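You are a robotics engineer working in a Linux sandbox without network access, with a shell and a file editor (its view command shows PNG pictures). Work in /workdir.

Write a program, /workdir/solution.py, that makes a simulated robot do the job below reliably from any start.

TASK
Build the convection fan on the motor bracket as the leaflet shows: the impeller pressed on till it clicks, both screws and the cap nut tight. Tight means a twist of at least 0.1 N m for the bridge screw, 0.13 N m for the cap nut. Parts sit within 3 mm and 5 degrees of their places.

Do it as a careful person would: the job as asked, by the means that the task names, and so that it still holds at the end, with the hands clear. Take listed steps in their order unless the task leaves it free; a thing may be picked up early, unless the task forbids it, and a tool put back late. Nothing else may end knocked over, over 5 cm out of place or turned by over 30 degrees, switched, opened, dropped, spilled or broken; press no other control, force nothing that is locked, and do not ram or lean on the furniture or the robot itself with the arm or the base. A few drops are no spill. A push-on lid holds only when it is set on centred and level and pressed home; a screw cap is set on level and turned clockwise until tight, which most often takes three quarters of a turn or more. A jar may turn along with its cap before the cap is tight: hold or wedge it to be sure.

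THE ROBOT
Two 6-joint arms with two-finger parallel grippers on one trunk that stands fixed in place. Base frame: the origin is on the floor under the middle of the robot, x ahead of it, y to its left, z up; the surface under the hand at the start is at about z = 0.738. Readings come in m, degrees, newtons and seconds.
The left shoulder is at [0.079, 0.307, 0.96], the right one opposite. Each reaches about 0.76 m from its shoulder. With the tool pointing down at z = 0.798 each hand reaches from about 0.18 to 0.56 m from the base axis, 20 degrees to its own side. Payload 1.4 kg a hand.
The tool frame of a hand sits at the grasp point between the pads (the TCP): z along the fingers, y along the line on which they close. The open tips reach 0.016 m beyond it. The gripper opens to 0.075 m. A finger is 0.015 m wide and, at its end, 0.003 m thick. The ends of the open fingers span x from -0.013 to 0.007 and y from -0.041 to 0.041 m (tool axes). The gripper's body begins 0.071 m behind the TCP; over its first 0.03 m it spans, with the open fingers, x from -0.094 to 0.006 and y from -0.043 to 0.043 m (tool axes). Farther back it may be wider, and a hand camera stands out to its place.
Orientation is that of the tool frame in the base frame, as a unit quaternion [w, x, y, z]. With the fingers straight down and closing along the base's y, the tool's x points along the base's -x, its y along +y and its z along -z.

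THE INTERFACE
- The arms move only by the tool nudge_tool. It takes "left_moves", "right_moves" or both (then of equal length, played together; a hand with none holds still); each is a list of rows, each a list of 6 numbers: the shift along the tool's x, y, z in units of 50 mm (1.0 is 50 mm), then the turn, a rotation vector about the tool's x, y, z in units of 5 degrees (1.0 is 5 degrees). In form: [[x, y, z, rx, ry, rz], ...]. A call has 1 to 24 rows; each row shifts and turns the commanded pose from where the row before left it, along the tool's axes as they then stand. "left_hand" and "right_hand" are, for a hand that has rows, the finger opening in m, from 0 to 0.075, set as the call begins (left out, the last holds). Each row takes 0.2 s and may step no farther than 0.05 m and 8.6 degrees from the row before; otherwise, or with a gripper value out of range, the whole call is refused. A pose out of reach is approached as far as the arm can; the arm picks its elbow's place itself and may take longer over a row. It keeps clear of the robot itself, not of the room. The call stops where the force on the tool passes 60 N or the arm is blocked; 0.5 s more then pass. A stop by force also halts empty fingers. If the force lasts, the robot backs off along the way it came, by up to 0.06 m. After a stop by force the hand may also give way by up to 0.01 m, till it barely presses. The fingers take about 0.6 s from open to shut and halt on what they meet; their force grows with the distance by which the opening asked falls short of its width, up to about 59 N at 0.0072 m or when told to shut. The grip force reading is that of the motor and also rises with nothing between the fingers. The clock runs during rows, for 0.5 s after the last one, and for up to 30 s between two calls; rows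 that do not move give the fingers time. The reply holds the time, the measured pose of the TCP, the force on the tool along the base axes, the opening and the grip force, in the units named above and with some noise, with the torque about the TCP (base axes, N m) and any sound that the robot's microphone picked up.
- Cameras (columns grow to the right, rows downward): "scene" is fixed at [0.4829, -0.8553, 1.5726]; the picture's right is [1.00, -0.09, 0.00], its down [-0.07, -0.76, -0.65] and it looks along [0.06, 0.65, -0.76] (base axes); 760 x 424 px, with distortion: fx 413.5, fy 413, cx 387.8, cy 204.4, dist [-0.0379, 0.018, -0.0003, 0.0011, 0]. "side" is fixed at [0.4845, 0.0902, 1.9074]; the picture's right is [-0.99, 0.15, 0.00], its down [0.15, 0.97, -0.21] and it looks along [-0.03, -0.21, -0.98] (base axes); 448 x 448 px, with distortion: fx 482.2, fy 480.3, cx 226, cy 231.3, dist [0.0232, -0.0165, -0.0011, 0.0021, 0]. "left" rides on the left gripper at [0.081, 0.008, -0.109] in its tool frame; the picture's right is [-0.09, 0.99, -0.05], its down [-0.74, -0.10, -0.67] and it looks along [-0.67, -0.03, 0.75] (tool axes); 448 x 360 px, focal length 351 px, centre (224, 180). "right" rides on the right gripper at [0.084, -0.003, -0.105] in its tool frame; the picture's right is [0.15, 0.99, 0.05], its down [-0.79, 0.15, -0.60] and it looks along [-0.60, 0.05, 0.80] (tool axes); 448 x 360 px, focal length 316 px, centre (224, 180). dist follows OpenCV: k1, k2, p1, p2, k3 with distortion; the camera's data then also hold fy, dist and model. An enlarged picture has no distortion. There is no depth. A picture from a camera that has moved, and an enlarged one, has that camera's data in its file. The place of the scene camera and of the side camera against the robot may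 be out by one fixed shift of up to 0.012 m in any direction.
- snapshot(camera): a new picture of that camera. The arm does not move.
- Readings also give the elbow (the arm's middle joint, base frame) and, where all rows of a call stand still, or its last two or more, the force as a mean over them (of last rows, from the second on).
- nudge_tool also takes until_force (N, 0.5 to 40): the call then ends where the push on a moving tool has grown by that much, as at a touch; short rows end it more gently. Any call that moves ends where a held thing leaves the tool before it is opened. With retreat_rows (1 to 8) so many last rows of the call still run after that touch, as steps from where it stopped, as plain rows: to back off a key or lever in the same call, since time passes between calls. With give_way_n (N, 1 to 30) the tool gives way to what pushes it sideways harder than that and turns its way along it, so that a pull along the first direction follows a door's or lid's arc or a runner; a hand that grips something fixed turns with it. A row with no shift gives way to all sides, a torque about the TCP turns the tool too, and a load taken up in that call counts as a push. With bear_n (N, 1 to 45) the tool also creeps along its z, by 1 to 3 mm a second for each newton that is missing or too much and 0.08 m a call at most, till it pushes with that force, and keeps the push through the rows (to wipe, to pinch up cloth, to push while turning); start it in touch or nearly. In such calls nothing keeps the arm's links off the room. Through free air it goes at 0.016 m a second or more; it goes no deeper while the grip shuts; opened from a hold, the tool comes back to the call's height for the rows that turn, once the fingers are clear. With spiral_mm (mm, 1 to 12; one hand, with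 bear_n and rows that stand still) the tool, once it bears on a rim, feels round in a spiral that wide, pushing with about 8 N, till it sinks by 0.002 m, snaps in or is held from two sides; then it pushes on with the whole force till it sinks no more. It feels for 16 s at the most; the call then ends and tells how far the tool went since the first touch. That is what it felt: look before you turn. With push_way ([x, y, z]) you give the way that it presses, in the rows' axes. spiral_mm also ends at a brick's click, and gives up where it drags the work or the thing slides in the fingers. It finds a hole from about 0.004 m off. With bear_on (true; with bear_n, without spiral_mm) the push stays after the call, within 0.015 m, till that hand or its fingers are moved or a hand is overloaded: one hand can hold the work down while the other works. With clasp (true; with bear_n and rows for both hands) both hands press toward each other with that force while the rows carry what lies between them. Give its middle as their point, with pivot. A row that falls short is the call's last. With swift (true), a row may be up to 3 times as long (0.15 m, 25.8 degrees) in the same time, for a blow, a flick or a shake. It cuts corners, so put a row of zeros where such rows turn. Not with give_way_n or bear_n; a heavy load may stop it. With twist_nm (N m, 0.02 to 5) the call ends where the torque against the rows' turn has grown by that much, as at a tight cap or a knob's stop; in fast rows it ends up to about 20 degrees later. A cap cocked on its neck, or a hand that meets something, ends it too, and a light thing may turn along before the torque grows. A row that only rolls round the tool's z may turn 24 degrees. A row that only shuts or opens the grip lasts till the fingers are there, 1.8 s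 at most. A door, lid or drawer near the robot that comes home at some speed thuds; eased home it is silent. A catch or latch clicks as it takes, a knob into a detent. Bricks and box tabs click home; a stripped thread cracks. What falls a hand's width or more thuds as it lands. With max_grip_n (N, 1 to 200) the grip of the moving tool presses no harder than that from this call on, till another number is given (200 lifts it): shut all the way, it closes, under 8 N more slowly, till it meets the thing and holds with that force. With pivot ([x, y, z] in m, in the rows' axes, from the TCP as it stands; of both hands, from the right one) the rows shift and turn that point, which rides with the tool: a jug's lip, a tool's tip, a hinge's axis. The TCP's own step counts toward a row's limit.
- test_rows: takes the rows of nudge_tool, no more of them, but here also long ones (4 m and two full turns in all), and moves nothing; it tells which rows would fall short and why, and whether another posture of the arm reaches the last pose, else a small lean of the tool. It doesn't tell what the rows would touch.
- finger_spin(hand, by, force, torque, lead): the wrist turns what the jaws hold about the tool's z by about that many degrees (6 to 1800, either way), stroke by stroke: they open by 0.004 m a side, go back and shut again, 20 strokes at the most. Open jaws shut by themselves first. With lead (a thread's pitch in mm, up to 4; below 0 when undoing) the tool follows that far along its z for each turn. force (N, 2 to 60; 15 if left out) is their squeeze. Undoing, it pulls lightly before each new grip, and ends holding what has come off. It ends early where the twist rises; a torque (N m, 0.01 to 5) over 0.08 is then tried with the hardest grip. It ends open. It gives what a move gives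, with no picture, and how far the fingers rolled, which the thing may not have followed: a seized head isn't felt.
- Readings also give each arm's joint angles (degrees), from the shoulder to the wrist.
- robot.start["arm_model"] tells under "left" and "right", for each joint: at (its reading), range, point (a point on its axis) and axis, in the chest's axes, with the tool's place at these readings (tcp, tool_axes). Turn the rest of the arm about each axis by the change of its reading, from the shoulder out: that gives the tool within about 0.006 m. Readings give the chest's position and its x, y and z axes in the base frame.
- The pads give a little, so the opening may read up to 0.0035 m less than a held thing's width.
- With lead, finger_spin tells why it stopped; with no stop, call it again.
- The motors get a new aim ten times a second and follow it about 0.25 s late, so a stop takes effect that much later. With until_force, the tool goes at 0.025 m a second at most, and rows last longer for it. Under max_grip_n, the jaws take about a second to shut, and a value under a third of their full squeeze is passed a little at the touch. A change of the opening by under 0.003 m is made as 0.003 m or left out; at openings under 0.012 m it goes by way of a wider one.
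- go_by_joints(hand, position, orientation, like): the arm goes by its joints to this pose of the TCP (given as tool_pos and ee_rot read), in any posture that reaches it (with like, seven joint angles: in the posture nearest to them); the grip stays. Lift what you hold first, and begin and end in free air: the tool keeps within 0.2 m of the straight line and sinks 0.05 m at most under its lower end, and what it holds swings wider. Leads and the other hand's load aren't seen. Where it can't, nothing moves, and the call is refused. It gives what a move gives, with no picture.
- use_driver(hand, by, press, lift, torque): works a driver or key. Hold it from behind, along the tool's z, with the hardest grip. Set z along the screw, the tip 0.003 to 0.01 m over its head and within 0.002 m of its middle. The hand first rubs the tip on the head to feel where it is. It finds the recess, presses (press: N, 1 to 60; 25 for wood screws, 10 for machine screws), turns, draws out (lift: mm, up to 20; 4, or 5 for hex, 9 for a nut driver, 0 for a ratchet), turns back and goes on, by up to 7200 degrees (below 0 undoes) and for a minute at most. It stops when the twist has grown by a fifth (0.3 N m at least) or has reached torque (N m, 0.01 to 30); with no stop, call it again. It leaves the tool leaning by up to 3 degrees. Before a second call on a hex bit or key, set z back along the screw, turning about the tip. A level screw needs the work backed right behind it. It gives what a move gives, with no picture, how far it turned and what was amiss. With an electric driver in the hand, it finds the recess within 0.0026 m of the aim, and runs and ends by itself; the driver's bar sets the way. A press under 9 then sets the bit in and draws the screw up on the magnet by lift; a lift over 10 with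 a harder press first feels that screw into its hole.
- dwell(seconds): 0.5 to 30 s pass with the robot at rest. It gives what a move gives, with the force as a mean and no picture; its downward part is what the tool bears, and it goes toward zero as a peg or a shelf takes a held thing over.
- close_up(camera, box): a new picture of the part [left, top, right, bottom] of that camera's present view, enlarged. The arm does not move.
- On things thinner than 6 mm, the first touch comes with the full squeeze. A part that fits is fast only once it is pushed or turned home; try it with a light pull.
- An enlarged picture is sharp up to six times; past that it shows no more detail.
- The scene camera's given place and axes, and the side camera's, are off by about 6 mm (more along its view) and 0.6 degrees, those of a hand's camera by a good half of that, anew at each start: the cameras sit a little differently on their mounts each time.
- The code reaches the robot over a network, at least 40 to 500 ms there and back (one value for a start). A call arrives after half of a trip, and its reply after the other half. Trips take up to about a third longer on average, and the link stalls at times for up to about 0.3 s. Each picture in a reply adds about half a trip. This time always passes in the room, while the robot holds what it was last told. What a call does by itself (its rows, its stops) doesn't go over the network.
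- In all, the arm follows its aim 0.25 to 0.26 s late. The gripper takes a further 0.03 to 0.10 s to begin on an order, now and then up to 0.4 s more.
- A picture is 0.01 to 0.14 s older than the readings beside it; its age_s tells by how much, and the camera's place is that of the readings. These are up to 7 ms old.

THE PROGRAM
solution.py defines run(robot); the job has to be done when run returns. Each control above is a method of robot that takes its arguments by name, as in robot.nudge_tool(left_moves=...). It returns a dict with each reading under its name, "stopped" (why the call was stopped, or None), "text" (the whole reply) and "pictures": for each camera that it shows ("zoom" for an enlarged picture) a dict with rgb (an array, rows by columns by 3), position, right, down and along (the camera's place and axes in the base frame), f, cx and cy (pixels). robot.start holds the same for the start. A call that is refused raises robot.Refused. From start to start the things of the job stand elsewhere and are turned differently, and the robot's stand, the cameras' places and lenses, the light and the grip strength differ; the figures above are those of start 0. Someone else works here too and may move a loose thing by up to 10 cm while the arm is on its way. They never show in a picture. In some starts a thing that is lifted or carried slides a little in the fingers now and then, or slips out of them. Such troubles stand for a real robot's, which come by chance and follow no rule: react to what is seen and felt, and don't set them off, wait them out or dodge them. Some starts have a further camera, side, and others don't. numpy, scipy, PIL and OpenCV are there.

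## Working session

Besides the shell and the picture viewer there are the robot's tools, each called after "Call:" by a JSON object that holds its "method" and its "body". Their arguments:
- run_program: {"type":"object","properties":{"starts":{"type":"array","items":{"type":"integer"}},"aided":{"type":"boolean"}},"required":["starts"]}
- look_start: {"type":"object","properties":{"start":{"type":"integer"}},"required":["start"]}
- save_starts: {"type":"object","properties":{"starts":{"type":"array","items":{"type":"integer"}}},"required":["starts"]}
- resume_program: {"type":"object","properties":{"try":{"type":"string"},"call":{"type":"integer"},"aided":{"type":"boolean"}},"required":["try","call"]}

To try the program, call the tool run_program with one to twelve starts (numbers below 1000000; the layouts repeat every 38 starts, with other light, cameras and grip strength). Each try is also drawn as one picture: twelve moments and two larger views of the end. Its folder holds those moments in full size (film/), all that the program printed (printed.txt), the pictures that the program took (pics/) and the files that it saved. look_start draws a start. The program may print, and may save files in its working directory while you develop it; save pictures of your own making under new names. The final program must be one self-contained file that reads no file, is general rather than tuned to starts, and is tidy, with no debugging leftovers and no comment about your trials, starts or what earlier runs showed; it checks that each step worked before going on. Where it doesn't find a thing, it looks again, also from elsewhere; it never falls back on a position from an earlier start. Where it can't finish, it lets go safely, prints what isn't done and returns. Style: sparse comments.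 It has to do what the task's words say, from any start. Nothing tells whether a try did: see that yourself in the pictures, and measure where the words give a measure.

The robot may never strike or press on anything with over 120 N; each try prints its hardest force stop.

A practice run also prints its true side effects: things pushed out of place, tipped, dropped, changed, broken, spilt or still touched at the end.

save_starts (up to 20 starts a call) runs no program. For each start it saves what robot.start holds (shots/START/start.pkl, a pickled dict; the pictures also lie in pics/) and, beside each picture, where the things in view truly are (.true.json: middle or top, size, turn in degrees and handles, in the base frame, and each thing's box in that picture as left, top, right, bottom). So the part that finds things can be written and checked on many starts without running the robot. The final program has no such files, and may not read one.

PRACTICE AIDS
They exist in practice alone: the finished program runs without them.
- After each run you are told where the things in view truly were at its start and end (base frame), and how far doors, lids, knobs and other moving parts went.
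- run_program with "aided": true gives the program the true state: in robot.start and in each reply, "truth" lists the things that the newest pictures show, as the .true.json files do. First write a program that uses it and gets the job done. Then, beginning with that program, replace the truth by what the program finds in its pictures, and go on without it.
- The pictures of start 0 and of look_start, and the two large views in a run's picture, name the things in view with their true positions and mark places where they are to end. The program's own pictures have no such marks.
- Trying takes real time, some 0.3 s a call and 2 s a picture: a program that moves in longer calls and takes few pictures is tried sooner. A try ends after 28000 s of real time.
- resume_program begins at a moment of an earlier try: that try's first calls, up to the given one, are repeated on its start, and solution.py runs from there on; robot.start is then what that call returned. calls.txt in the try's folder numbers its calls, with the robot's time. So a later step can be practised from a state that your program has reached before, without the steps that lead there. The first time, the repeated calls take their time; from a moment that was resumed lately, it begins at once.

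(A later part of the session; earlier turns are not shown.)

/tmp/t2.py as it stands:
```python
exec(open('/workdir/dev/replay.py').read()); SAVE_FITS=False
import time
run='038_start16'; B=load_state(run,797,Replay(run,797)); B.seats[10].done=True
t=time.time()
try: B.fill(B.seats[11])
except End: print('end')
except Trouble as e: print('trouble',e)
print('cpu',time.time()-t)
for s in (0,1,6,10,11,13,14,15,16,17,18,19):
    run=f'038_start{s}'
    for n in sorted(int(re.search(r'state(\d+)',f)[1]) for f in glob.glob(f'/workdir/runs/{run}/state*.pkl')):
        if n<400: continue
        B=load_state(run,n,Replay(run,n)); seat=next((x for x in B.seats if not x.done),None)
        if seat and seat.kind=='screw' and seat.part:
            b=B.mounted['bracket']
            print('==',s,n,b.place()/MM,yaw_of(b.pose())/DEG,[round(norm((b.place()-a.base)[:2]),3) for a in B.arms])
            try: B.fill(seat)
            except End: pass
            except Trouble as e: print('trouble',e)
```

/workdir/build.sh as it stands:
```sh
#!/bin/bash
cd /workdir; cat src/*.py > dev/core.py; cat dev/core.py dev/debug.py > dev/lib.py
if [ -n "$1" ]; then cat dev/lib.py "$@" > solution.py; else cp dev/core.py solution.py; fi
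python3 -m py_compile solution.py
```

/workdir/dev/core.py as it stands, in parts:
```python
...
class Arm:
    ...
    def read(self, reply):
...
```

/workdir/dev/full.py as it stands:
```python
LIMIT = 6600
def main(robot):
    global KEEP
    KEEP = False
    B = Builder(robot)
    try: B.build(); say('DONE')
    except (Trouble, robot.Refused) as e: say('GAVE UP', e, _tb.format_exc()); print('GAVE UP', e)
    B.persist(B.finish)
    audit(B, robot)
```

```bash
cd /workdir && ./build.sh dev/full.py && timeout 550 python3 /tmp/t2.py 2>&1 | cut -c1-220 | grep -v "^ *fit" | head -80
```

```text
Traceback (most recent call last):
  File "/tmp/t2.py", line 5, in <module>
    try: B.fill(B.seats[11])
         ~~~~~~^^^^^^^^^^^^^
  File "<string>", line 2494, in fill
  File "<string>", line 2494, in <genexpr>
  File "<string>", line 1299, in direct
  File "<string>", line 1290, in holds
  File "<string>", line 1190, in __init__
TypeError: upright() missing 1 required positional argument: 'turn'
```

```bash
cd /workdir && grep -n "upright" src/*.py; python3 - <<'E'
import re,collections,glob
names=collections.Counter()
for f in sorted(glob.glob('/workdir/src/*.py')):
    for m in re.finditer(r'^(?:def|class) (\w+)',open(f).read(),re.M): names[m[1]]+=1
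print([k for k,v in names.items() if v>1])
E
grep -n "plumb" src/*.py; which pyflakes; python3 -c "import pyflakes" 
```

```text
src/b_shapes.py:57:    """An upright cylinder; without height, a mere circle."""
src/i_plan.py:11:def upright(T):
src/i_plan.py:42:        bottom = T[2, 3] + (style.floor * MM if upright(T) else (thing.skin @ T[2, :3]).min() - 1.3 * MM)
src/i_plan.py:165:                    norm(untwist(inv(other.tool) @ hold.tool)[3:]) > (22 if upright(self.thing.pose()) else 12) * DEG
src/i_plan.py:204:                alike = SYMMETRY.get(self.thing.kind, 0) < 3 and upright(attitude)
src/j_skills.py:280:def upright(point, turn):
src/j_skills.py:293:        return [self.arm.joints(upright(self.spot + self.shift, turn)) for turn in self.turns]
src/j_skills.py:562:            return upright(bracket.place(spot + UP * lift), turn)
['upright']which: no pyflakes in (/usr/local/sbin:/usr/local/bin:/usr/sbin:/usr/bin:/sbin:/bin)
Traceback (most recent call last):
  File "<string>", line 1, in <module>
    import pyflakes
ModuleNotFoundError: No module named 'pyflakes'
```

```bash
cd /workdir && cat src/h_space.py src/i_plan.py
```

```text
# ---------------------------------------------------------------- free space

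FAR = 0.025


class Blocked(Trouble):
    """No way has room enough."""


def body_distance(points, base):
    shelf = np.maximum(points[:, 0] - 0.18, points[:, 2] - 0.86)
    return np.minimum(shelf, norm(points[:, :2] - base[:2], axis=1) - 0.09)


def awkwardness(q, leeway=0.0):
    room = slack(q) / DEG + leeway
    return np.inf if room < 3 else 0.15 * max(0, 9 - room) + 0.15 * q[5] ** 2 + 0.8 * q[4] ** 2


def tightness(room, wanted=6 * MM):
    return np.inf if room < 1.2 * MM else 6 * max(0, 1 - room / wanted) ** 2


class Space:
    """What an arm has to keep clear of."""

    def __init__(self, bench, arm, without=(), extra=()):
        self.arm, self.level = arm, bench.level()
        things = [thing for thing in bench.things if thing not in without and thing is not arm.held]
        arms = [arm.partner.surface(arm.partner.q)] if arm.partner.busy else []
        self.points = np.vstack([bench.clutter, *extra, *arms] + [thing.points() for thing in things])
        self.tree = cKDTree(self.points)

    def near(self, T, floor=-np.inf):
        """The points near the hand and above a floor, in the tool's frame."""
        p = apply(inv(T), self.points)
        return p[(abs(p - (0, 0, -0.09)) < (0.145, 0.09, 0.135)).all(1) & (self.points[:, 2] > floor)]

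    def hand_room(self, T, width, floor=-np.inf):
        corners = apply(T, self.arm.corners)
        return np.concatenate([*self.arm.distance(self.near(T, floor), width), corners[:, 2] - self.level - 3 * MM,
                               body_distance(corners, self.arm.base), [FAR]]).min()

    def link_room(self, q):
        centres, radii = self.arm.balls(q)
        return (np.minimum(self.tree.query(centres, distance_upper_bound=0.1)[0], centres[:, 2] - self.level) - radii)[:-3].min()

    def room(self, q, width):
        T = self.arm.pose(q)
        tips = apply(T, [(0, width / 2, 0.016), (0, -width / 2, 0.016)])
        room = min(self.hand_room(T, width), self.link_room(q), tips[:, 2].min() - self.level)
        if self.arm.held:
            load = apply(T @ self.arm.held.local(), self.arm.held.skin[::1 + len(self.arm.held.skin) // 250])
            load[:, 2] -= self.arm.held.weight * MM
            room = min(room, self.tree.query(load, distance_upper_bound=FAR)[0].min(),
                       load[:, 2].min() - self.level, body_distance(load, self.arm.base).min())
        return room

    def cost(self, T, floor, wanted):
        """How awkward and how cramped it is to have the shut hand at T."""
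        q = self.arm.joints(T)
        cost = awkwardness(q)
        return cost + tightness(min(self.hand_room(T, 0, floor), self.link_room(q)), wanted) if cost < np.inf else cost

    def sight(self, T, point):
        """Whether the hand's camera sees a point with the tool at T."""
        camera = T @ self.arm.mount
        seen = apply(inv(camera), point)
        ray = np.linspace(point, camera[:3, 3], 60)[int(0.9 / norm(seen)):]
        return (abs(seen[:2]) + 3 * MM < seen[2] * self.arm.field).all() and (
            self.tree.query(ray, distance_upper_bound=3 * MM)[0] > 1).all()

    def raised(self, q, height):
        """Stops on the way straight up to a height."""
        rise = height - forward(q, self.arm.base)[2, 3]
        return [lifted(q, part) for part in np.linspace(0, rise, 1 + max(0, int(np.ceil(rise / 0.055))))[1:]]

    def detours(self, start, goal):
        yield []
        low = min(forward(q, self.arm.base)[2, 3] for q in (start, goal))
        for rise in (0.03, 0.06, 0.09, 0.12, 0.15, 0.19, 0.24):
            yield self.raised(start, low + rise) + self.raised(goal, low + rise)[::-1]
        for height, rise in itertools.product((0.2, 0.28), (0.05, 0.12, 0.2)):
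            hub = inverse(pose([0.3, 0, self.level + height], hand_axes(0, 15 * DEG)), self.arm.base * UP)
            hubs = [np.concatenate([q[:1], hub[1:5], q[5:] / 2]) for q in (start, goal)]
            yield self.raised(start, low + rise) + hubs + self.raised(goal, low + rise)[::-1]

    def steps(self, stops):
        route = []
        for a, b in zip(stops, stops[1:]):
            x = untwist(inv(forward(a, self.arm.base)) @ forward(b, self.arm.base))
            n = int(np.ceil(max(norm(x[:3]) / 0.028, norm(x[3:]) / (7 * DEG), abs(b - a).max() / (8 * DEG)) - 1e-6))
            route += [a + (b - a) * (k + 1) / n for k in range(n)]
        before = ([stops[0]] * 2 + route)[-2]
        return route[:-1] + [before + (stops[-1] - before) * share for share in (0.6, 0.9, 1)]

    def soundings(self, route, width):
        """Places along a route with the room at each; the less room, the closer together."""
        room = 0
        for a, b in zip([self.arm.q] + route, route):
            x = untwist(inv(forward(a, self.arm.base)) @ forward(b, self.arm.base))
            length, share = norm(x[:3]) + 0.06 * norm(x[3:]) + 1e-9, 0
            while share < 1:
                share = min(1, share + (max(room, 0) + 5 * MM) / length)
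                q = a + share * (b - a)
                room = self.room(q, width)
                yield self.arm.pose(q)[:3, 3], room

    def route(self, goal, width):
        """Joint readings that lead to the goal by the lowest way that has room."""
        ends = [(self.arm.pose(q)[:3, 3], self.room(q, width)) for q in (self.arm.q, goal)]
        least = min(4 * MM, min(room for _, room in ends) - 2 * MM)
        best, best_lack = None, np.inf
        for detour in self.detours(self.arm.q, goal):
            route, lack = self.steps([self.arm.q, *detour, goal]), 0
            for place, room in self.soundings(route, width):
                wanted = min(0.02, *(end_room - 2 * MM + 0.2 * norm(place - end) for end, end_room in ends))
                lack = max(lack, wanted - room) if room > least else np.inf
                if lack >= best_lack - MM:
                    break
            else:
                best, best_lack = route, lack
            if best_lack < MM:
                break
        if best is None:
            raise Blocked(f'the {self.arm.side} arm finds no free way')
        return best



# ---------------------------------------------------------------- planning

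PAD, TIP = UP * 10.5 * MM, UP * 16.3 * MM
TILTS = np.array([-32, -25, -18, -9, 0, 8, 16, 24, 32, 39, 45, 50, 53, 56]) * DEG
TURNS = np.arange(24) * 15 * DEG
RELEASE = 7 * MM
HOPELESS = 14.0


def upright(T):
    return T[2, 2] > 0.9


def tips(T, width):
    """The height of the lowest corner of the fingertips."""
    return apply(T, [(x, side * (width / 2 + 2.7 * MM), TIP[2]) for x in (-5.1 * MM, 6 * MM) for side in (1, -1)])[:, 2].min()


def closing_ways(kind, T):
    """The styles of grip for a part at T, each with a bearing along which the jaws close."""
    if kind in KEYED:
        return [(style, bearing(T[:3, style.axis]) + style.turn + turn) for style in GRIPS[kind] for turn in TURNS[::12]]
    if abs(T[2, 2]) > 0.9:
        return list(itertools.product(GRIPS[kind], yaw_of(T) + (TURNS[::4] if kind == 'disc' else TURNS)))
    length = SKINS[kind][:, 2].max() / MM
    if kind == 'rotor':
        more = [style._replace(lean=lean * DEG, cost=style.cost + 0.5) for style in GRIPS[kind][:2] for lean in (-28, 28)]
    else:
        more = [Style(0, length / 2, length, 0, 1.5, axis=2)]
    ways = [(style, bearing(T[:3, 2]) + turn) for style in GRIPS[kind] + more for turn in TURNS[6 * (style.axis != 2)::12]]
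    return ways + [(ASLANT, way + turn) for _, way in ways for turn in (-30 * DEG, 30 * DEG) if kind == 'screw']


class Hold:
    """One way for an arm to take a thing that stands at T."""

    def __init__(self, space, thing, T, style, way, tilt):
        self.space, self.arm, self.thing, self.style, self.tilt = space, space.arm, thing, style, tilt
        self.spot, self.width = rot(UP * style.turn) @ [style.x, 0, style.z] * MM, style.width * MM
        pad = apply(T, self.spot)
        bottom = T[2, 3] + (style.floor * MM if upright(T) else (thing.skin @ T[2, :3]).min() - 1.3 * MM)
        self.tool = pose(pad, rot(T[:3, 2] * style.lean) @ hand_axes(way - np.pi / 2, tilt)) @ pose(-PAD)
        self.tool[2, 3] += max(0, bottom + 2.5 * MM - tips(self.tool, self.width))
        self.floor, self.grip = tips(self.tool, self.width) - 0.8 * MM, inv(T) @ self.tool
        self.key = (self.arm.side, style, tilt, *self.grip[2, :3].round(1),
                    round(wrap(way - yaw_of(T) + 1), 2) * (SYMMETRY.get(thing.kind, 0) > 3))
        self.cost = style.cost + 0.5 * (tilt / (45 * DEG)) ** 2
        self.checked, self.room, self.opening, self.back = False, 0, None, None
        self.blind, self.tries = style == ASLANT, 0

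    def check(self):
        """Adds what reach and room cost, and settles the opening and the way in."""
        if not self.checked:
            self.checked = True
            q = self.arm.joints(self.tool)
            self.cost += awkwardness(q)
            if self.cost < np.inf:
                self.room = min(self.clearance(), self.space.link_room(q))
                self.cost += tightness(self.room)
            if self.cost < np.inf and not self.in_sight(0.025):
                self.cost += 1.5
        return self.cost

    def in_sight(self, distance):
        middle = apply(self.tool @ inv(self.grip), self.thing.middle)
        return self.thing.size > 0.025 or self.space.sight(pose(self.back * distance) @ self.tool, middle)

    def clearance(self):
        own = apply(inv(self.grip), self.thing.skin)
        wide = own[(abs(own[:, 1]) > self.width / 2 + 1.5 * MM) & (apply(self.tool, own)[:, 2] > self.floor)]
        room = min(self.space.hand_room(self.tool, self.width, self.floor), self.arm.distance(own, 0)[1].min() + 2 * MM)
        if room < MM:
            return room
        points = np.vstack([wide, self.space.near(self.tool, self.floor)])
        gaps = np.array([2.5, 4, 6, 9]) * MM
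        rooms = np.minimum.accumulate([self.arm.distance(points, self.width + 2 * gap)[0].min(initial=FAR) for gap in gaps])
        best = np.minimum(rooms, gaps).argmax()
        self.opening = self.width + 2 * gaps[best]
        ways = []
        for back in (-self.tool[:3, 2], (UP - self.tool[:3, 2]) / 2, UP):
            if slack(self.arm.joints(pose(back * 0.045) @ self.tool)) > DEG:
                ways.append((min(self.space.hand_room(pose(back * d) @ self.tool, self.opening, self.floor)
                                 for d in (0.008, 0.018, 0.03, 0.045)), back))
                if ways[-1][0] > min(rooms[best], 6 * MM):
                    break
        way_room, self.back = max(ways, key=lambda way: way[0], default=(0, None))
        return min(room, rooms[best], gaps[best] + MM, way_room)


class Target:
    """Poses at any of which a thing is to end, coming down from `rise` above; it may be let go `short` of them."""

    def __init__(self, poses, rise=0.03, easy_tilt=np.pi, short=0.0):
        self.poses, self.rise, self.easy_tilt, self.short, self.costs = poses, rise, easy_tilt, short, {}

    def best(self, space, grip, width, leeway=0.0):
        """The cost, the pose and the height of release that suit a thing held in this way."""
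        tilt = (angle_between((self.poses[0] @ grip)[:3, 2], -UP) / self.easy_tilt) ** 2
        best, options = (np.inf, None, 0), []

        def cramp(room):
            return tightness(room + leeway * MM, 4 * MM) + 70 * max(0.012 - room, 0)
        for T in self.poses if tilt < HOPELESS and abs((self.poses[0] @ grip)[2, 1]) < 0.6 else []:
            cost = awkwardness(space.arm.joints(pose(UP * self.rise) @ T @ grip), leeway)
            if cost < np.inf:
                options.append(((cost + awkwardness(space.arm.joints(T @ grip), leeway)) / 2 + tilt, T))
        for cost, T in sorted(options, key=lambda option: option[0]):
            room = space.link_room(space.arm.joints(T @ grip))
            heights = [*np.arange(self.rise, self.short, -0.015), *np.linspace(self.short, 0, int(self.short / 0.003) + 1)]
            for height in heights:
                if cost + cramp(room) >= best[0]:
                    break
                tool = pose(UP * height) @ T @ grip
                floor = tips(tool, width) + MM
                room = min(room, space.hand_room(tool, width, floor), space.hand_room(tool, width + RELEASE, floor))
                total = cost + cramp(room) + 100 * height
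                if height <= self.short and total < best[0]:
                    best = total, T, height
        return best

    def cost(self, hold):
        if hold.key not in self.costs:
            self.costs[hold.key] = self.best(hold.space, hold.grip, hold.width)[0]
        return self.costs[hold.key]


class Plan:
    """Works out how to take one thing to a target."""

    def __init__(self, bench, thing, target, without=(), extra=()):
        self.bench, self.thing, self.target = bench, thing, target
        self.spaces = {arm: Space(bench, arm, (thing, *without), extra) for arm in bench.arms}

    def holds(self, T):
        holds = []
        for arm, space in self.spaces.items():
            reach = norm((apply(T, self.thing.middle) - arm.base)[:2])
            for (style, way), tilt in itertools.product(closing_ways(self.thing.kind, T), TILTS):
                roll = wrap(way - np.pi / 2 - bearing(T[:3, 3] - arm.base))
                if abs(roll) < 125 * DEG and reach < 0.57 + (0.3 * np.sin(tilt) - 0.04) * np.cos(roll) + 0.2 * abs(style.lean):
                    hold = Hold(space, self.thing, T, style, way, tilt)
                    hold.cost += 0.1 * roll ** 2 + 2 * sum(
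                        norm(untwist(inv(tool) @ hold.tool) / deviations(20, 20, 25, 25)) < 1 for tool in self.bench.failed)
                    holds.append(hold)
        return holds

    def direct(self, T, limit=np.inf):
        """The cheapest hold that takes the thing from T to the target, with its cost."""
        best = None
        onward = [(hold, self.target.cost(hold)) for hold in self.holds(T) if hold.cost < limit and not hold.blind]
        for hold, cost in sorted(onward, key=lambda pair: pair[0].cost + pair[1]):
            if hold.cost + cost + 0.15 >= limit:
                break
            if hold.check() + cost < limit:
                best, limit = hold, hold.cost + cost
        return (limit, best) if best else (np.inf, None)

    def some_holds(self):
        """A few good and unlike holds for the thing as it stands."""
        chosen = []
        for hold in sorted(self.holds(self.thing.pose()), key=Hold.check):
            like = [other for other in chosen if other.arm is hold.arm]
            if hold.cost < np.inf and len(like) < 6 and all(
                    norm(untwist(inv(other.tool) @ hold.tool)[3:]) > (22 if upright(self.thing.pose()) else 12) * DEG
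                    for other in like):
                chosen.append(hold)
        return chosen

    def resting(self):
        """The attitudes in which the thing may be laid down."""
        T, kind = self.thing.pose(), self.thing.kind
        if kind == 'screw' and T[2, 2] < -0.9:
            return [pose(UP * 0.011, rot([0, 112 * DEG, 0]))]  # from there it topples on to its side
        if kind in LYING and (kind == 'screw' or abs(T[2, 2]) < 0.7):
            return [np.eye(4)] * (kind in RINGS) + [LYING[kind]]
        return [np.eye(4)]

    def spots(self, later, builder):
        """Free places on the bench, the handiest first, each with a cost."""
        grid = np.array(list(itertools.product(np.arange(0.24, 0.68, 0.01), np.arange(-0.6, 0.6, 0.01))))
        radius = norm((self.thing.skin - self.thing.middle) @ self.resting()[-1][:2, :3].T, axis=1).max()
        room = cKDTree(np.vstack([plan.spaces[builder].points[:, :2] for plan in (self, later)])).query(grid)[0] - radius
        edge = self.bench.inland(grid) - radius
        cost = (15 * np.maximum(abs(norm(grid - builder.base[:2], axis=1) - 0.37) - 0.06, 0)
                + 50 * np.maximum(0.04 - room, 0) + 30 * np.maximum(0.04 - edge, 0)
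                + norm(grid - self.thing.place()[:2], axis=1))
        cost[(room < 0.008) | (edge < 0.003)] = np.inf
        while cost.min() < np.inf:
            k = cost.argmin()
            yield cost[k], np.append(grid[k], self.bench.level())
            cost[norm(grid - grid[k], axis=1) < 0.035] = np.inf

    def halfway(self, holds, later, builder, limit=np.inf):
        """The cheapest hold and resting pose from which a later plan gets the thing on, with the whole cost."""
        best, tried = (limit, None, None), 0
        for spot_cost, spot in itertools.islice(self.spots(later, builder), 200 if holds else 0):
            if tried >= (8 if best[0] < HOPELESS else 25) or spot_cost + holds[0].cost > best[0]:
                break
            reached = False
            for attitude in self.resting():
                centred = pose(-apply(attitude, self.thing.middle) * [1, 1, 0]) @ attitude
                poses = [yawed(turn, spot) @ centred for turn in TURNS]
                alike = SYMMETRY.get(self.thing.kind, 0) < 3 and upright(attitude)
                for group in [poses] if alike else [[T] for T in poses[::2]]:
                    down = Target(group)
                    cost, hold = min(((hold.cost + down.cost(hold) + spot_cost, hold) for hold in holds),
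                                     key=lambda pair: pair[0])
                    reached |= cost < np.inf
                    T = down.best(hold.space, hold.grip, hold.width)[1] if cost < best[0] else None
                    if T is not None:
                        cost += min(later.direct(T, best[0] - cost)[0], HOPELESS + 3 * spot_cost)
                        if cost < best[0]:
                            best = cost, hold, T
            tried += reached
        return best
```

```bash
cd /workdir && sed -i 's/upright(/plumb(/' src/j_skills.py && cat src/f_arm.py
```

```text
# ---------------------------------------------------------------- arms

STILL = [0.0] * 6
ROW = np.repeat([0.05, 5 * DEG], 3)
WOBBLE = deviations(0.7, 0.7, 0.15, 0.15)
SAG = np.array([0, 0.4, 0.1, 1.3, 1.4, 0]) * DEG
LASH = np.array([0.13, 0.06, 0.02, 0.04, 0.1, 0.06]) * DEG
RATTLE = np.array([0.08, 0.04, 0.03, 0.04, 0.06, 0.04]) * DEG
STIFFNESS = np.array([80, 80, 80, 10, 10, 10])
FRICTION = np.array([0.42, 0, 0, 0.72, 0.72, 0.72]) * DEG
LOADED_FRICTION = np.array([0, 1.1, 1.0, 1.2, 1.2, 0]) * DEG
UNEVEN = np.array([0.06, 0.13, 0.18, 0.14, 0.08, 0.08, 0.04, 0.08, 0.1, 0.1, 0.06, 0.06]) * DEG


def camera_pose(picture):
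    U, _, V = np.linalg.svd(np.array([picture['right'], picture['down'], picture['along']], float).T)
    return pose(picture['position'], U @ V)


class Drag(Belief):
    """Learns how far the command has to run ahead of each joint, against friction and the weight in the hand."""

    def __init__(self):
        super().__init__()
        self.lasting, self.local, self.weight = self.add(UNEVEN + 0.03 * DEG), self.add(UNEVEN), self.add([0])

    def lead(self, load, lever, way):
        bias, band = (self.x[self.lasting] + self.x[self.local]).reshape(2, 6)
        return bias + way * (band + FRICTION + LOADED_FRICTION * abs(load)) + self.x[self.weight] * lever / STIFFNESS

    def carry(self, weight):
        self.fade(self.weight, 0, (0.45 * weight) ** 2)
        self.x[self.weight] = weight


class Arm:
    """Moves one arm by its joints, makes up for their friction and tells where the tool truly is."""
    busy, parked, partner = False, False, None

    def __init__(self, robot, side, belief):
        self.robot, self.side, self.belief, self.drag = robot, side, belief, Drag()
        self.mirror = 1 if side == 'right' else -1
        model = robot.start['arm_model'][side]
        self.base = np.array(model['point'][0]) * [1, 1, 0] + robot.start['chest position']
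        self.q, self.play, self.held, self.hold = self.angles(model['at']), np.zeros(6), None, None
        self.offset = belief.add(np.array([0.5, 0.7, 0.6, 3, 2.5, 2.5]) * DEG)
        self.sag = belief.add(np.array([0, 0.3, 0.4, 0.5, 0.8, 0.1]) * DEG)
        self.stand = belief.add(deviations(14, 12, 0.8, 0.1))
        self.wobble, self.rattle = belief.add(WOBBLE), belief.add(RATTLE)
        trimmed = pose(self.base + [0.35, 0, -0.08], hand_axes(0))
        self.settle(inverse(trimmed, self.base))
        belief.learn(lambda: (self.pose() - trimmed)[:3, 3], self.slots(), np.eye(3) / (2.5 * MM) ** 2)
        self.read(robot.start)
        self.aim, self.heard = forward(self.q, self.base), ''
        tool = pose(robot.start[side + '_tool_pos'], (np.array(model['tool_axes']) @ robot.start['chest axes']).T)
        lens = robot.start['pictures'][side]
        self.mount, self.field = twist(untwist(inv(tool) @ camera_pose(lens))), np.array([lens['cx'], lens['cy']]) / lens['f']
        self.camera = Frame(belief, self, self.mount, deviations(2.5, 3, 0.4, 0.4))
        eye = self.mount[:3, 3] / MM
        cube = apply(pose(eye, self.mount[:3, :3]), list(itertools.product((-12, 12), (-12, 12), (-24, 0))))
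        boom = [(x, eye[1] + y, eye[2] + z) for x in (-20, eye[0]) for y in (-8, 8) for z in (-16, -3)]
        self.hulls = HAND_HULLS + [Hull(cube), Hull(boom)]
        self.corners = np.vstack([hull.corners for hull in self.hulls])

    def angles(self, j):
        return np.array([self.mirror * j[0], j[1], j[3] - 90, j[4], self.mirror * (j[5] - 90), self.mirror * j[6]]) * DEG

    def read(self, reply):
        self.reply = reply
        q = self.angles(reply[self.side + '_joint angles'])
        T = forward(q, self.base)
        R = Rotation.from_quat(np.roll(reply[self.side + '_ee_rot'], -1)).as_matrix()
        miss = untwist(pose(reply[self.side + '_tool_pos'] - T[:3, 3], R @ T[:3, :3].T))
        weight = np.array([17, 17, 17, 1, 1, 1])
        J = jacobian(q, self.base) * weight[:, None]
        self.settle(q + solve(J.T @ J + np.eye(6), J.T @ (miss * weight)))
        self.width, self.torque = reply[self.side + '_grip_width'], reply[self.side + '_wrist_torque'][2]

    def settle(self, q):
        step, self.q = q - self.q, q
        self.play = np.clip(self.play + np.where(abs(step) > 0.1 * DEG, step / (0.1 * DEG), 0), -1, 1)
        self.load = self.loads(q)[0]
        keep = np.exp(-abs(step).max() / (40 * DEG))
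        self.belief.fade(self.wobble, keep, np.diag(WOBBLE ** 2) * (1 - keep ** 2))
        self.drag.fade(self.drag.local, keep, np.diag(UNEVEN ** 2) * (1 - keep ** 2))
        self.shake(np.exp(-abs(step).max() / (3 * DEG)))

    def shake(self, keep=0.0, size=1.0):
        self.belief.fade(self.rattle, keep, np.diag((size * RATTLE) ** 2) * (1 - keep ** 2))

    def loads(self, q):
        """How heavily gravity loads each joint, and the joints' levers to the fingertips."""
        places, axes, T = chain(q, self.base)
        arms = apply(T, [(-0.04, 0, -0.12), (0, 0, 0.012)])[:, None] - places
        hand, tips = axes[:, 0] * arms[..., 1] - axes[:, 1] * arms[..., 0]
        return -(hand + tips * self.drag.x[self.drag.weight] / 16) / 0.3, tips

    def error(self, load):
        return self.belief.x[self.offset] + self.belief.x[self.rattle] - LASH * self.play + (self.belief.x[self.sag] + SAG) * load

    def root(self):
        x = self.belief.x[self.stand]
        return pose(self.base + x[:3], rot(x[3:]))

    def pose(self, q=None):
        q = self.q + self.error(self.load) if q is None else q + self.error(self.loads(q)[0])
        return self.root() @ forward(q, np.zeros(3)) @ twist(self.belief.x[self.wobble])

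    def slots(self):
        return self.offset + self.sag + self.stand + self.wobble + self.rattle

    def joints(self, T):
        """The joint readings at which the tool is truly at T."""
        q = inverse(inv(self.root()) @ T @ twist(-self.belief.x[self.wobble]), np.zeros(3))
        return q - self.error(self.loads(q - self.belief.x[self.offset])[0])

    def command(self, q, way=0, push=0):
        """The joint command under which joints that move this way arrive at q, with that push downward."""
        load, lever = self.loads(q)
        lead = self.drag.lead(load, lever, way) - push * lever / STIFFNESS
        return np.clip(q + lead, LOWEST - 1.5 * DEG, HIGHEST + 2 * DEG)

    def rows_to(self, q):
        start, goal = self.aim, forward(q, self.base)
        x = untwist(inv(start) @ goal)
        rows, n = [], int(max(norm(x[:3]) / 0.048, norm(x[3:]) / (8.3 * DEG))) + 1
        for k in range(n):
            row = untwist(inv(self.aim) @ between(start, goal, (k + 1) / n))
            self.aim = self.aim @ twist(row)
            rows.append((row / ROW).tolist())
        return rows

    def send(self, rows, opening=None, **options):
        """Plays rows. Tells whether they ran to their end; a stop that was not asked for is trouble."""
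        if opening is not None:
            options[self.side + '_hand'] = float(np.clip(opening, 0, 0.075))
        for k in range(0, len(rows), 24):
            reply = self.robot.nudge_tool(**{self.side + '_moves': rows[k:k + 24]}, **options)
            options.pop(self.side + '_hand', None)
            self.read(reply)
            self.heard += ' '.join(line for line in reply['text'].split('\n') if line.startswith('heard'))
            if reply['stopped'] or 'out of reach' in reply['text']:
                self.resume()
                if 'torque' in (reply['stopped'] or '') or 'left the tool' in (reply['stopped'] or '') and not self.held:
                    return False
                raise Trouble(f'the {self.side} arm was stopped: {reply["stopped"] or "out of reach"}')
        return True

    def follow(self, route, opening=None, rest=1, free=True, push=0, **options):
        """Goes through a list of joint readings, a row or more for each."""
        rows, last, way, run = [], self.q, np.zeros(6), np.zeros(6)
        least = (0.1 if len(route) > 1 else 0.02) * DEG
        for k, q in enumerate(route):
            ahead = route[min(k + 1, len(route) - 1)] - last
            ahead = np.where(abs(ahead) > 0.2 * DEG, ahead, route[-1] - last)
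            turned = np.where(abs(ahead) > least, np.sign(ahead), way)
            run = np.where(turned == way, run, 0) + abs(q - last)
            way = turned
            if k == 0:
                rows += self.rows_to(self.command(last, 0.8 * way))
            command = self.command(q + LASH * (way - self.play) * abs(way), way, push)
            rows += self.rows_to(command)
            last = q
        ended = self.send(rows + [STILL] * rest, opening, **options)
        if ended and free and rest:
            loads = self.loads(last)
            self.drag.learn(lambda: self.drag.lead(*loads, way) - command + self.q, list(range(len(self.drag.x))),
                            np.diag((run > (0.7 * DEG if len(route) > 1 else least)) / (0.14 * DEG) ** 2))
        return ended

    def trim(self, point, goal, tolerance, yaw=None, lower=True, tries=8):
        """Brings a point of the tool to the goal by wrist and shoulder; without `lower`, all but the shoulder's part."""
        for _ in range(tries):
            T, J, step = self.pose(), jacobian(self.q, self.base, point), np.zeros(6)
            miss = np.append(goal - apply(T, point), 0 if yaw is None else wrap(yaw - bearing(T[:3, 1])))
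            step[[1, 3, 4, 5]] = solve(np.vstack([J[:3], np.eye(6)[5] if yaw is None else J[5]])[:, [1, 3, 4, 5]], miss)
            rates = J[:3] if lower else J[:2] - np.outer(J[:2, 1], J[2] / J[2, 1])
            effect = abs(step) * (norm(rates, axis=0) + (yaw is not None) * 0.026 * abs(J[5]))
            say('  trim', effect[[1, 3, 4, 5]] * np.sign(step[[1, 3, 4, 5]]) / MM)
            if effect.max() < tolerance:
                break
            self.follow([np.clip(self.q + step * (effect >= tolerance), LOWEST, HIGHEST)])

    def downward(self, point):
        """The shoulder's turn that lowers a point of the tool by a metre, and the way that the point goes with it."""
        way = jacobian(self.q, self.base, point)[:3, 1]
        return np.eye(6)[1] / -way[2], way / -way[2]

    def rise(self, height, step):
        route = [self.q]
        line = self.line(self.pose(), pose(UP * height) @ self.pose(), step)
        for q in line:
            route.append(q if slack(q) > 0 else lifted(route[-1], height / len(line)))
        self.follow(route[1:])

    def line(self, start, goal, step=0.02):
        x = untwist(inv(start) @ goal)
        n = int(max(norm(x[:3]) / step, norm(x[3:]) / (6 * DEG))) + 1
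        return [self.joints(between(start, goal, (k + 1) / n)) for k in range(n)]

    def go(self, goal, step=0.01, **options):
        route = self.line(self.pose(), goal, step)
        if min(map(slack, route)) < min(slack(self.q), 0) - 1.5 * DEG:
            raise Trouble(f'the {self.side} arm cannot reach that far')
        self.follow(route, **options)

    def aim_at(self, T):
        """Commands a pose outright, so that the errors of many rows do not add up."""
        turn = np.roll(Rotation.from_matrix(T[:3, :3]).as_quat(), 1)
        try:
            self.read(self.robot.go_by_joints(hand=self.side, position=T[:3, 3].tolist(), orientation=turn.tolist()))
            self.aim = T
        except self.robot.Refused as refusal:
            say('REFUSED', refusal)
            self.read(self.robot.nudge_tool(**{self.side + '_moves': self.rows_to(inverse(T, self.base))}))

    def relax(self):
        """Takes all strain off the joints where they stand."""
        self.aim_at(forward(self.command(self.q), self.base))

    def resume(self):
        """A stop sets the commands of both arms to where they are, and so lets them sag."""
        other, wanted = self.partner, self.partner.aim
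        self.aim, other.aim = forward(self.q, self.base), forward(other.q, other.base)
        self.relax()
        other.aim_at(wanted)

    def grip(self, opening, wait=2):
        self.send(self.rows_to(self.command(self.q)) + [STILL] * wait, opening)

    def holding(self):
        return self.held is not None and self.width > max(self.hold.width - 7 * MM, 2 * MM)

    def balls(self, q):
        """Centres and radii of balls round the arm's links, and then round the hand."""
        places, axes, T = chain(q, self.base)
        links = [places[k] + share * (places[k + 1] - places[k]) for k in (1, 2) for share in (0.25, 0.5, 0.75, 1)]
        hand = apply(T, [(-0.045, 0, -0.1), self.mount[:3, 3], (-0.02, 0, -0.025)])
        wrist = [places[4], places[4] - 0.055 * axes[4]]
        return np.vstack([links, wrist, hand]), np.array([55, 55, 55, 60, 60, 55, 50, 50, 50, 52, 70, 35, 55]) * MM

    def surface(self, q):
        """Points on the links and on the shut hand."""
        centres, radii = self.balls(q)
        ways = np.array([way for way in itertools.product((-1, 0, 1), repeat=3) if any(way)])
        links = centres[:-3, None] + radii[:-3, None, None] * ways / norm(ways, axis=1)[:, None]
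        hand = np.vstack([np.linspace(a, b, 7) for hull in self.hulls + FINGER_HULLS
                          for a, b in itertools.combinations(hull.corners, 2)])
        return np.vstack([*links, apply(self.pose(q), np.vstack([hand, hand * [1, -1, 1]]))])

    def distance(self, points, width):
        """How far points in the tool's frame are from the fingers, and from the rest of the hand."""
        folded = points.copy()
        folded[:, 1] = abs(points[:, 1]) - width / 2
        return (np.min([hull.distance(folded) for hull in FINGER_HULLS], 0),
                np.min([hull.distance(points) for hull in self.hulls], 0))

    def hides(self, eye, points, own):
        hidden = np.zeros(len(points), bool)
        if not own:
            rays = points - eye
            for centre, radius in list(zip(*self.balls(self.q)))[:-3]:
                share = (rays @ (centre - eye) / (rays ** 2).sum(1)).clip(0, 1)
                hidden |= norm(eye + share[:, None] * rays - centre, axis=1) < radius
        T = inv(self.pose())
        eye, points = apply(T, eye), apply(T, points)
        hidden |= covered(HAND_HULLS if own else self.hulls, eye, points, 3 * MM)
        shift = np.array([0, self.width / 2, 0])
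        for flip in ([1, 1, 1], [1, -1, 1]):
            hidden |= covered(FINGER_HULLS, eye * flip - shift, points * flip - shift, (0.2 if own else 1.5) * MM)
        return hidden
```

```bash
cd /workdir && ./build.sh dev/full.py && timeout 550 python3 /tmp/t2.py 2>&1 | cut -c1-220 | grep -v "^ *fit" | head -80
```

```text
#797 PLAN collar inf
#797 DRAW collar right [ 48. -90.] [-30.31 -17.5    0.  ] 13.64683985915943 []
end
cpu 2.0329341888427734
== 0 425 [ 425.04 -113.11  734.19] -63.19348840421895 [np.float64(0.551), np.float64(0.41)]
#425 STEADY left (np.float64(-0.067), -0.044) [45.84 40.   90.  ] 0.6942507263381068 [-65.02  51.26   4.26  13.64 -33.12  35.88]
== 0 544 [ 425.03 -113.15  734.2 ] -63.179050562215785 [np.float64(0.551), np.float64(0.41)]
#544 STEADY left (np.float64(-0.067), 0.044) [-45.84  30.   -90.  ] 0.4766148594198787 [-28.53  59.09 -16.72  33.49  25.68 -36.94]
== 1 619 [358.64  16.31 732.34] 56.48394924622463 [np.float64(0.412), np.float64(0.435)]
#619 STEADY right (np.float64(-0.067), -0.044) [22.92 50.   90.  ] 0.8074020720670811 [ 19.59  40.13  51.89 -43.38 -30.45  59.59]
== 1 744 [358.61  16.3  732.34] 56.4983451573712 [np.float64(0.412), np.float64(0.435)]
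#744 STEADY left (np.float64(0.067), 0.044) [  0.  50. -90.] 1.315966235698097 [-24.33  39.63  70.44 -72.33   7.75 -82.73]
== 6 519 [419.7  -97.52 727.95] -80.24678422842581 [np.float64(0.536), np.float64(0.413)]
#519 STEADY left (np.float64(-0.067), 0.044) [-22.92  50.   -90.  ] 0.8487024792649588 [-25.5   51.31  20.9  -26.35  29.43 -65.8 ]
== 6 658 [419.59 -97.6  727.83] -80.19192380396272 [np.float64(0.536), np.float64(0.413)]
#658 STEADY left (np.float64(-0.067), 0.044) [-22.92  50.   -90.  ] 0.8492477817097249 [-25.49  51.3   20.93 -26.37  29.47 -65.73]
== 10 502 [433.13 133.61 734.  ] 65.72695625038726 [np.float64(0.409), np.float64(0.572)]
#502 STEADY right (np.float64(-0.067), 0.044) [-45.84  40.   -90.  ] 0.712767063145616 [ 68.12  53.17  -1.13  14.18  35.05 -33.3 ]
== 10 624 [432.9  133.6  734.01] 65.86191582477561 [np.float64(0.408), np.float64(0.572)]
#624 STEADY right (np.float64(-0.067), -0.044) [45.84 30.   90.  ] 0.4501391174104633 [ 32.24  58.62 -16.2   27.46 -24.02  38.93]
== 11 558 [351.29  26.46 728.8 ] 46.62737798823194 [np.float64(0.4), np.float64(0.437)]
#558 STEADY right (np.float64(-0.067), -0.044) [45.84 50.   90.  ] 1.0839204923559422 [ 20.98  41.35  39.43 -17.95 -43.98  31.  ]
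== 11 712 [351.29  26.49 728.76] 46.59979911175844 [np.float64(0.4), np.float64(0.437)]
#712 STEADY right (np.float64(-0.067), -0.044) [22.92 40.   90.  ] 0.5369795713187546 [ 27.15  32.99  51.62 -30.42 -22.2   56.97]
== 13 557 [327.07  46.55 737.33] -133.25512832287262 [np.float64(0.368), np.float64(0.437)]
#557 STEADY right (np.float64(-0.067), 0.044) [45.84 50.   90.  ] 1.2491788859019415 [ 29.75  56.93  -0.16   4.72 -44.74  38.  ]
== 13 772 [305.81  85.91 737.34] -120.06445688193496 [np.float64(0.326), np.float64(0.457)]
#772 STEADY right (np.float64(-0.067), 0.044) [45.84 50.   90.  ] 1.4803917570101994 [ 37.01  61.01  -8.96   8.56 -44.7   39.35]
== 14 452 [343.94 -15.67 744.5 ] 135.25768364628777 [np.float64(0.425), np.float64(0.402)]
#452 STEADY right (np.float64(-0.067), 0.044) [22.92 50.   90.  ] 1.6603589966556016 [ 13.23  32.96  62.25 -50.94 -34.52  60.6 ]
== 14 569 [343.94 -15.69 744.51] 135.2656191061058 [np.float64(0.425), np.float64(0.402)]
#569 STEADY left (np.float64(0.067), -0.044) [-45.84  50.   -90.  ] 2.7052986587352357 [-19.7   37.49  40.51 -11.7   43.64 -27.99]
== 15 423 [331.88 -78.82 733.88] 139.04927758798394 [np.float64(0.466), np.float64(0.351)]
#423 STEADY left (np.float64(0.067), -0.044) [-45.84  40.   -90.  ] 1.76579982816751 [-31.64  39.27  30.18  -1.44  36.95 -32.87]
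== 15 527 [331.88 -78.83 733.88] 139.05996351904446 [np.float64(0.466), np.float64(0.351)]
#527 STEADY left (np.float64(0.067), -0.044) [-45.84  50.   -90.  ] 2.3092930570623107 [-28.3   42.35  33.76 -12.61  46.66 -33.42]
== 16 506 [ 421.52 -104.89  729.88] -62.62911246360355 [np.float64(0.543), np.float64(0.411)]
#506 STEADY left (np.float64(-0.067), -0.044) [45.84 40.   90.  ] 0.731345166969517 [-67.41  51.58   4.49  11.92 -35.45  34.17]
== 16 677 [ 422.32 -106.64  729.69] -63.914528410878326 [np.float64(0.545), np.float64(0.411)]
#677 STEADY left (np.float64(-0.067), 0.044) [-45.84  30.   -90.  ] 0.44171608761082687 [-30.6   57.1  -11.43  26.76  23.8  -38.45]
== 17 513 [ 409.75 -141.31  745.91] -56.681354532110944 [np.float64(0.563), np.float64(0.384)]
#513 STEADY left (np.float64(-0.067), -0.044) [45.84 40.   90.  ] 1.0154020336377072 [-71.12  52.73  -3.45  16.94 -34.71  36.22]
== 17 660 [ 409.75 -141.27  745.91] -56.66864528715399 [np.float64(0.563), np.float64(0.384)]
#660 STEADY left (np.float64(-0.067), 0.044) [-45.84  30.   -90.  ] 0.6596019504565683 [-35.16  55.79 -13.76  29.15  24.27 -36.77]
== 18 726 [ 379.55 -134.89  745.7 ] -62.78779425835999 [np.float64(0.54), np.float64(0.36)]
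#726 STEADY left (np.float64(-0.067), 0.044) [-22.92  50.   -90.  ] 1.107173178297426 [-31.01  46.    27.25 -24.26  32.05 -62.87]
== 19 921 [355.1  -23.41 742.12] -50.85535770002106 [np.float64(0.438), np.float64(0.404)]
#921 STEADY left (np.float64(-0.067), 0.044) [-45.84  50.   -90.  ] 1.1693822016413933 [-17.56  39.21  36.89  -9.55  46.35 -31.68]
```

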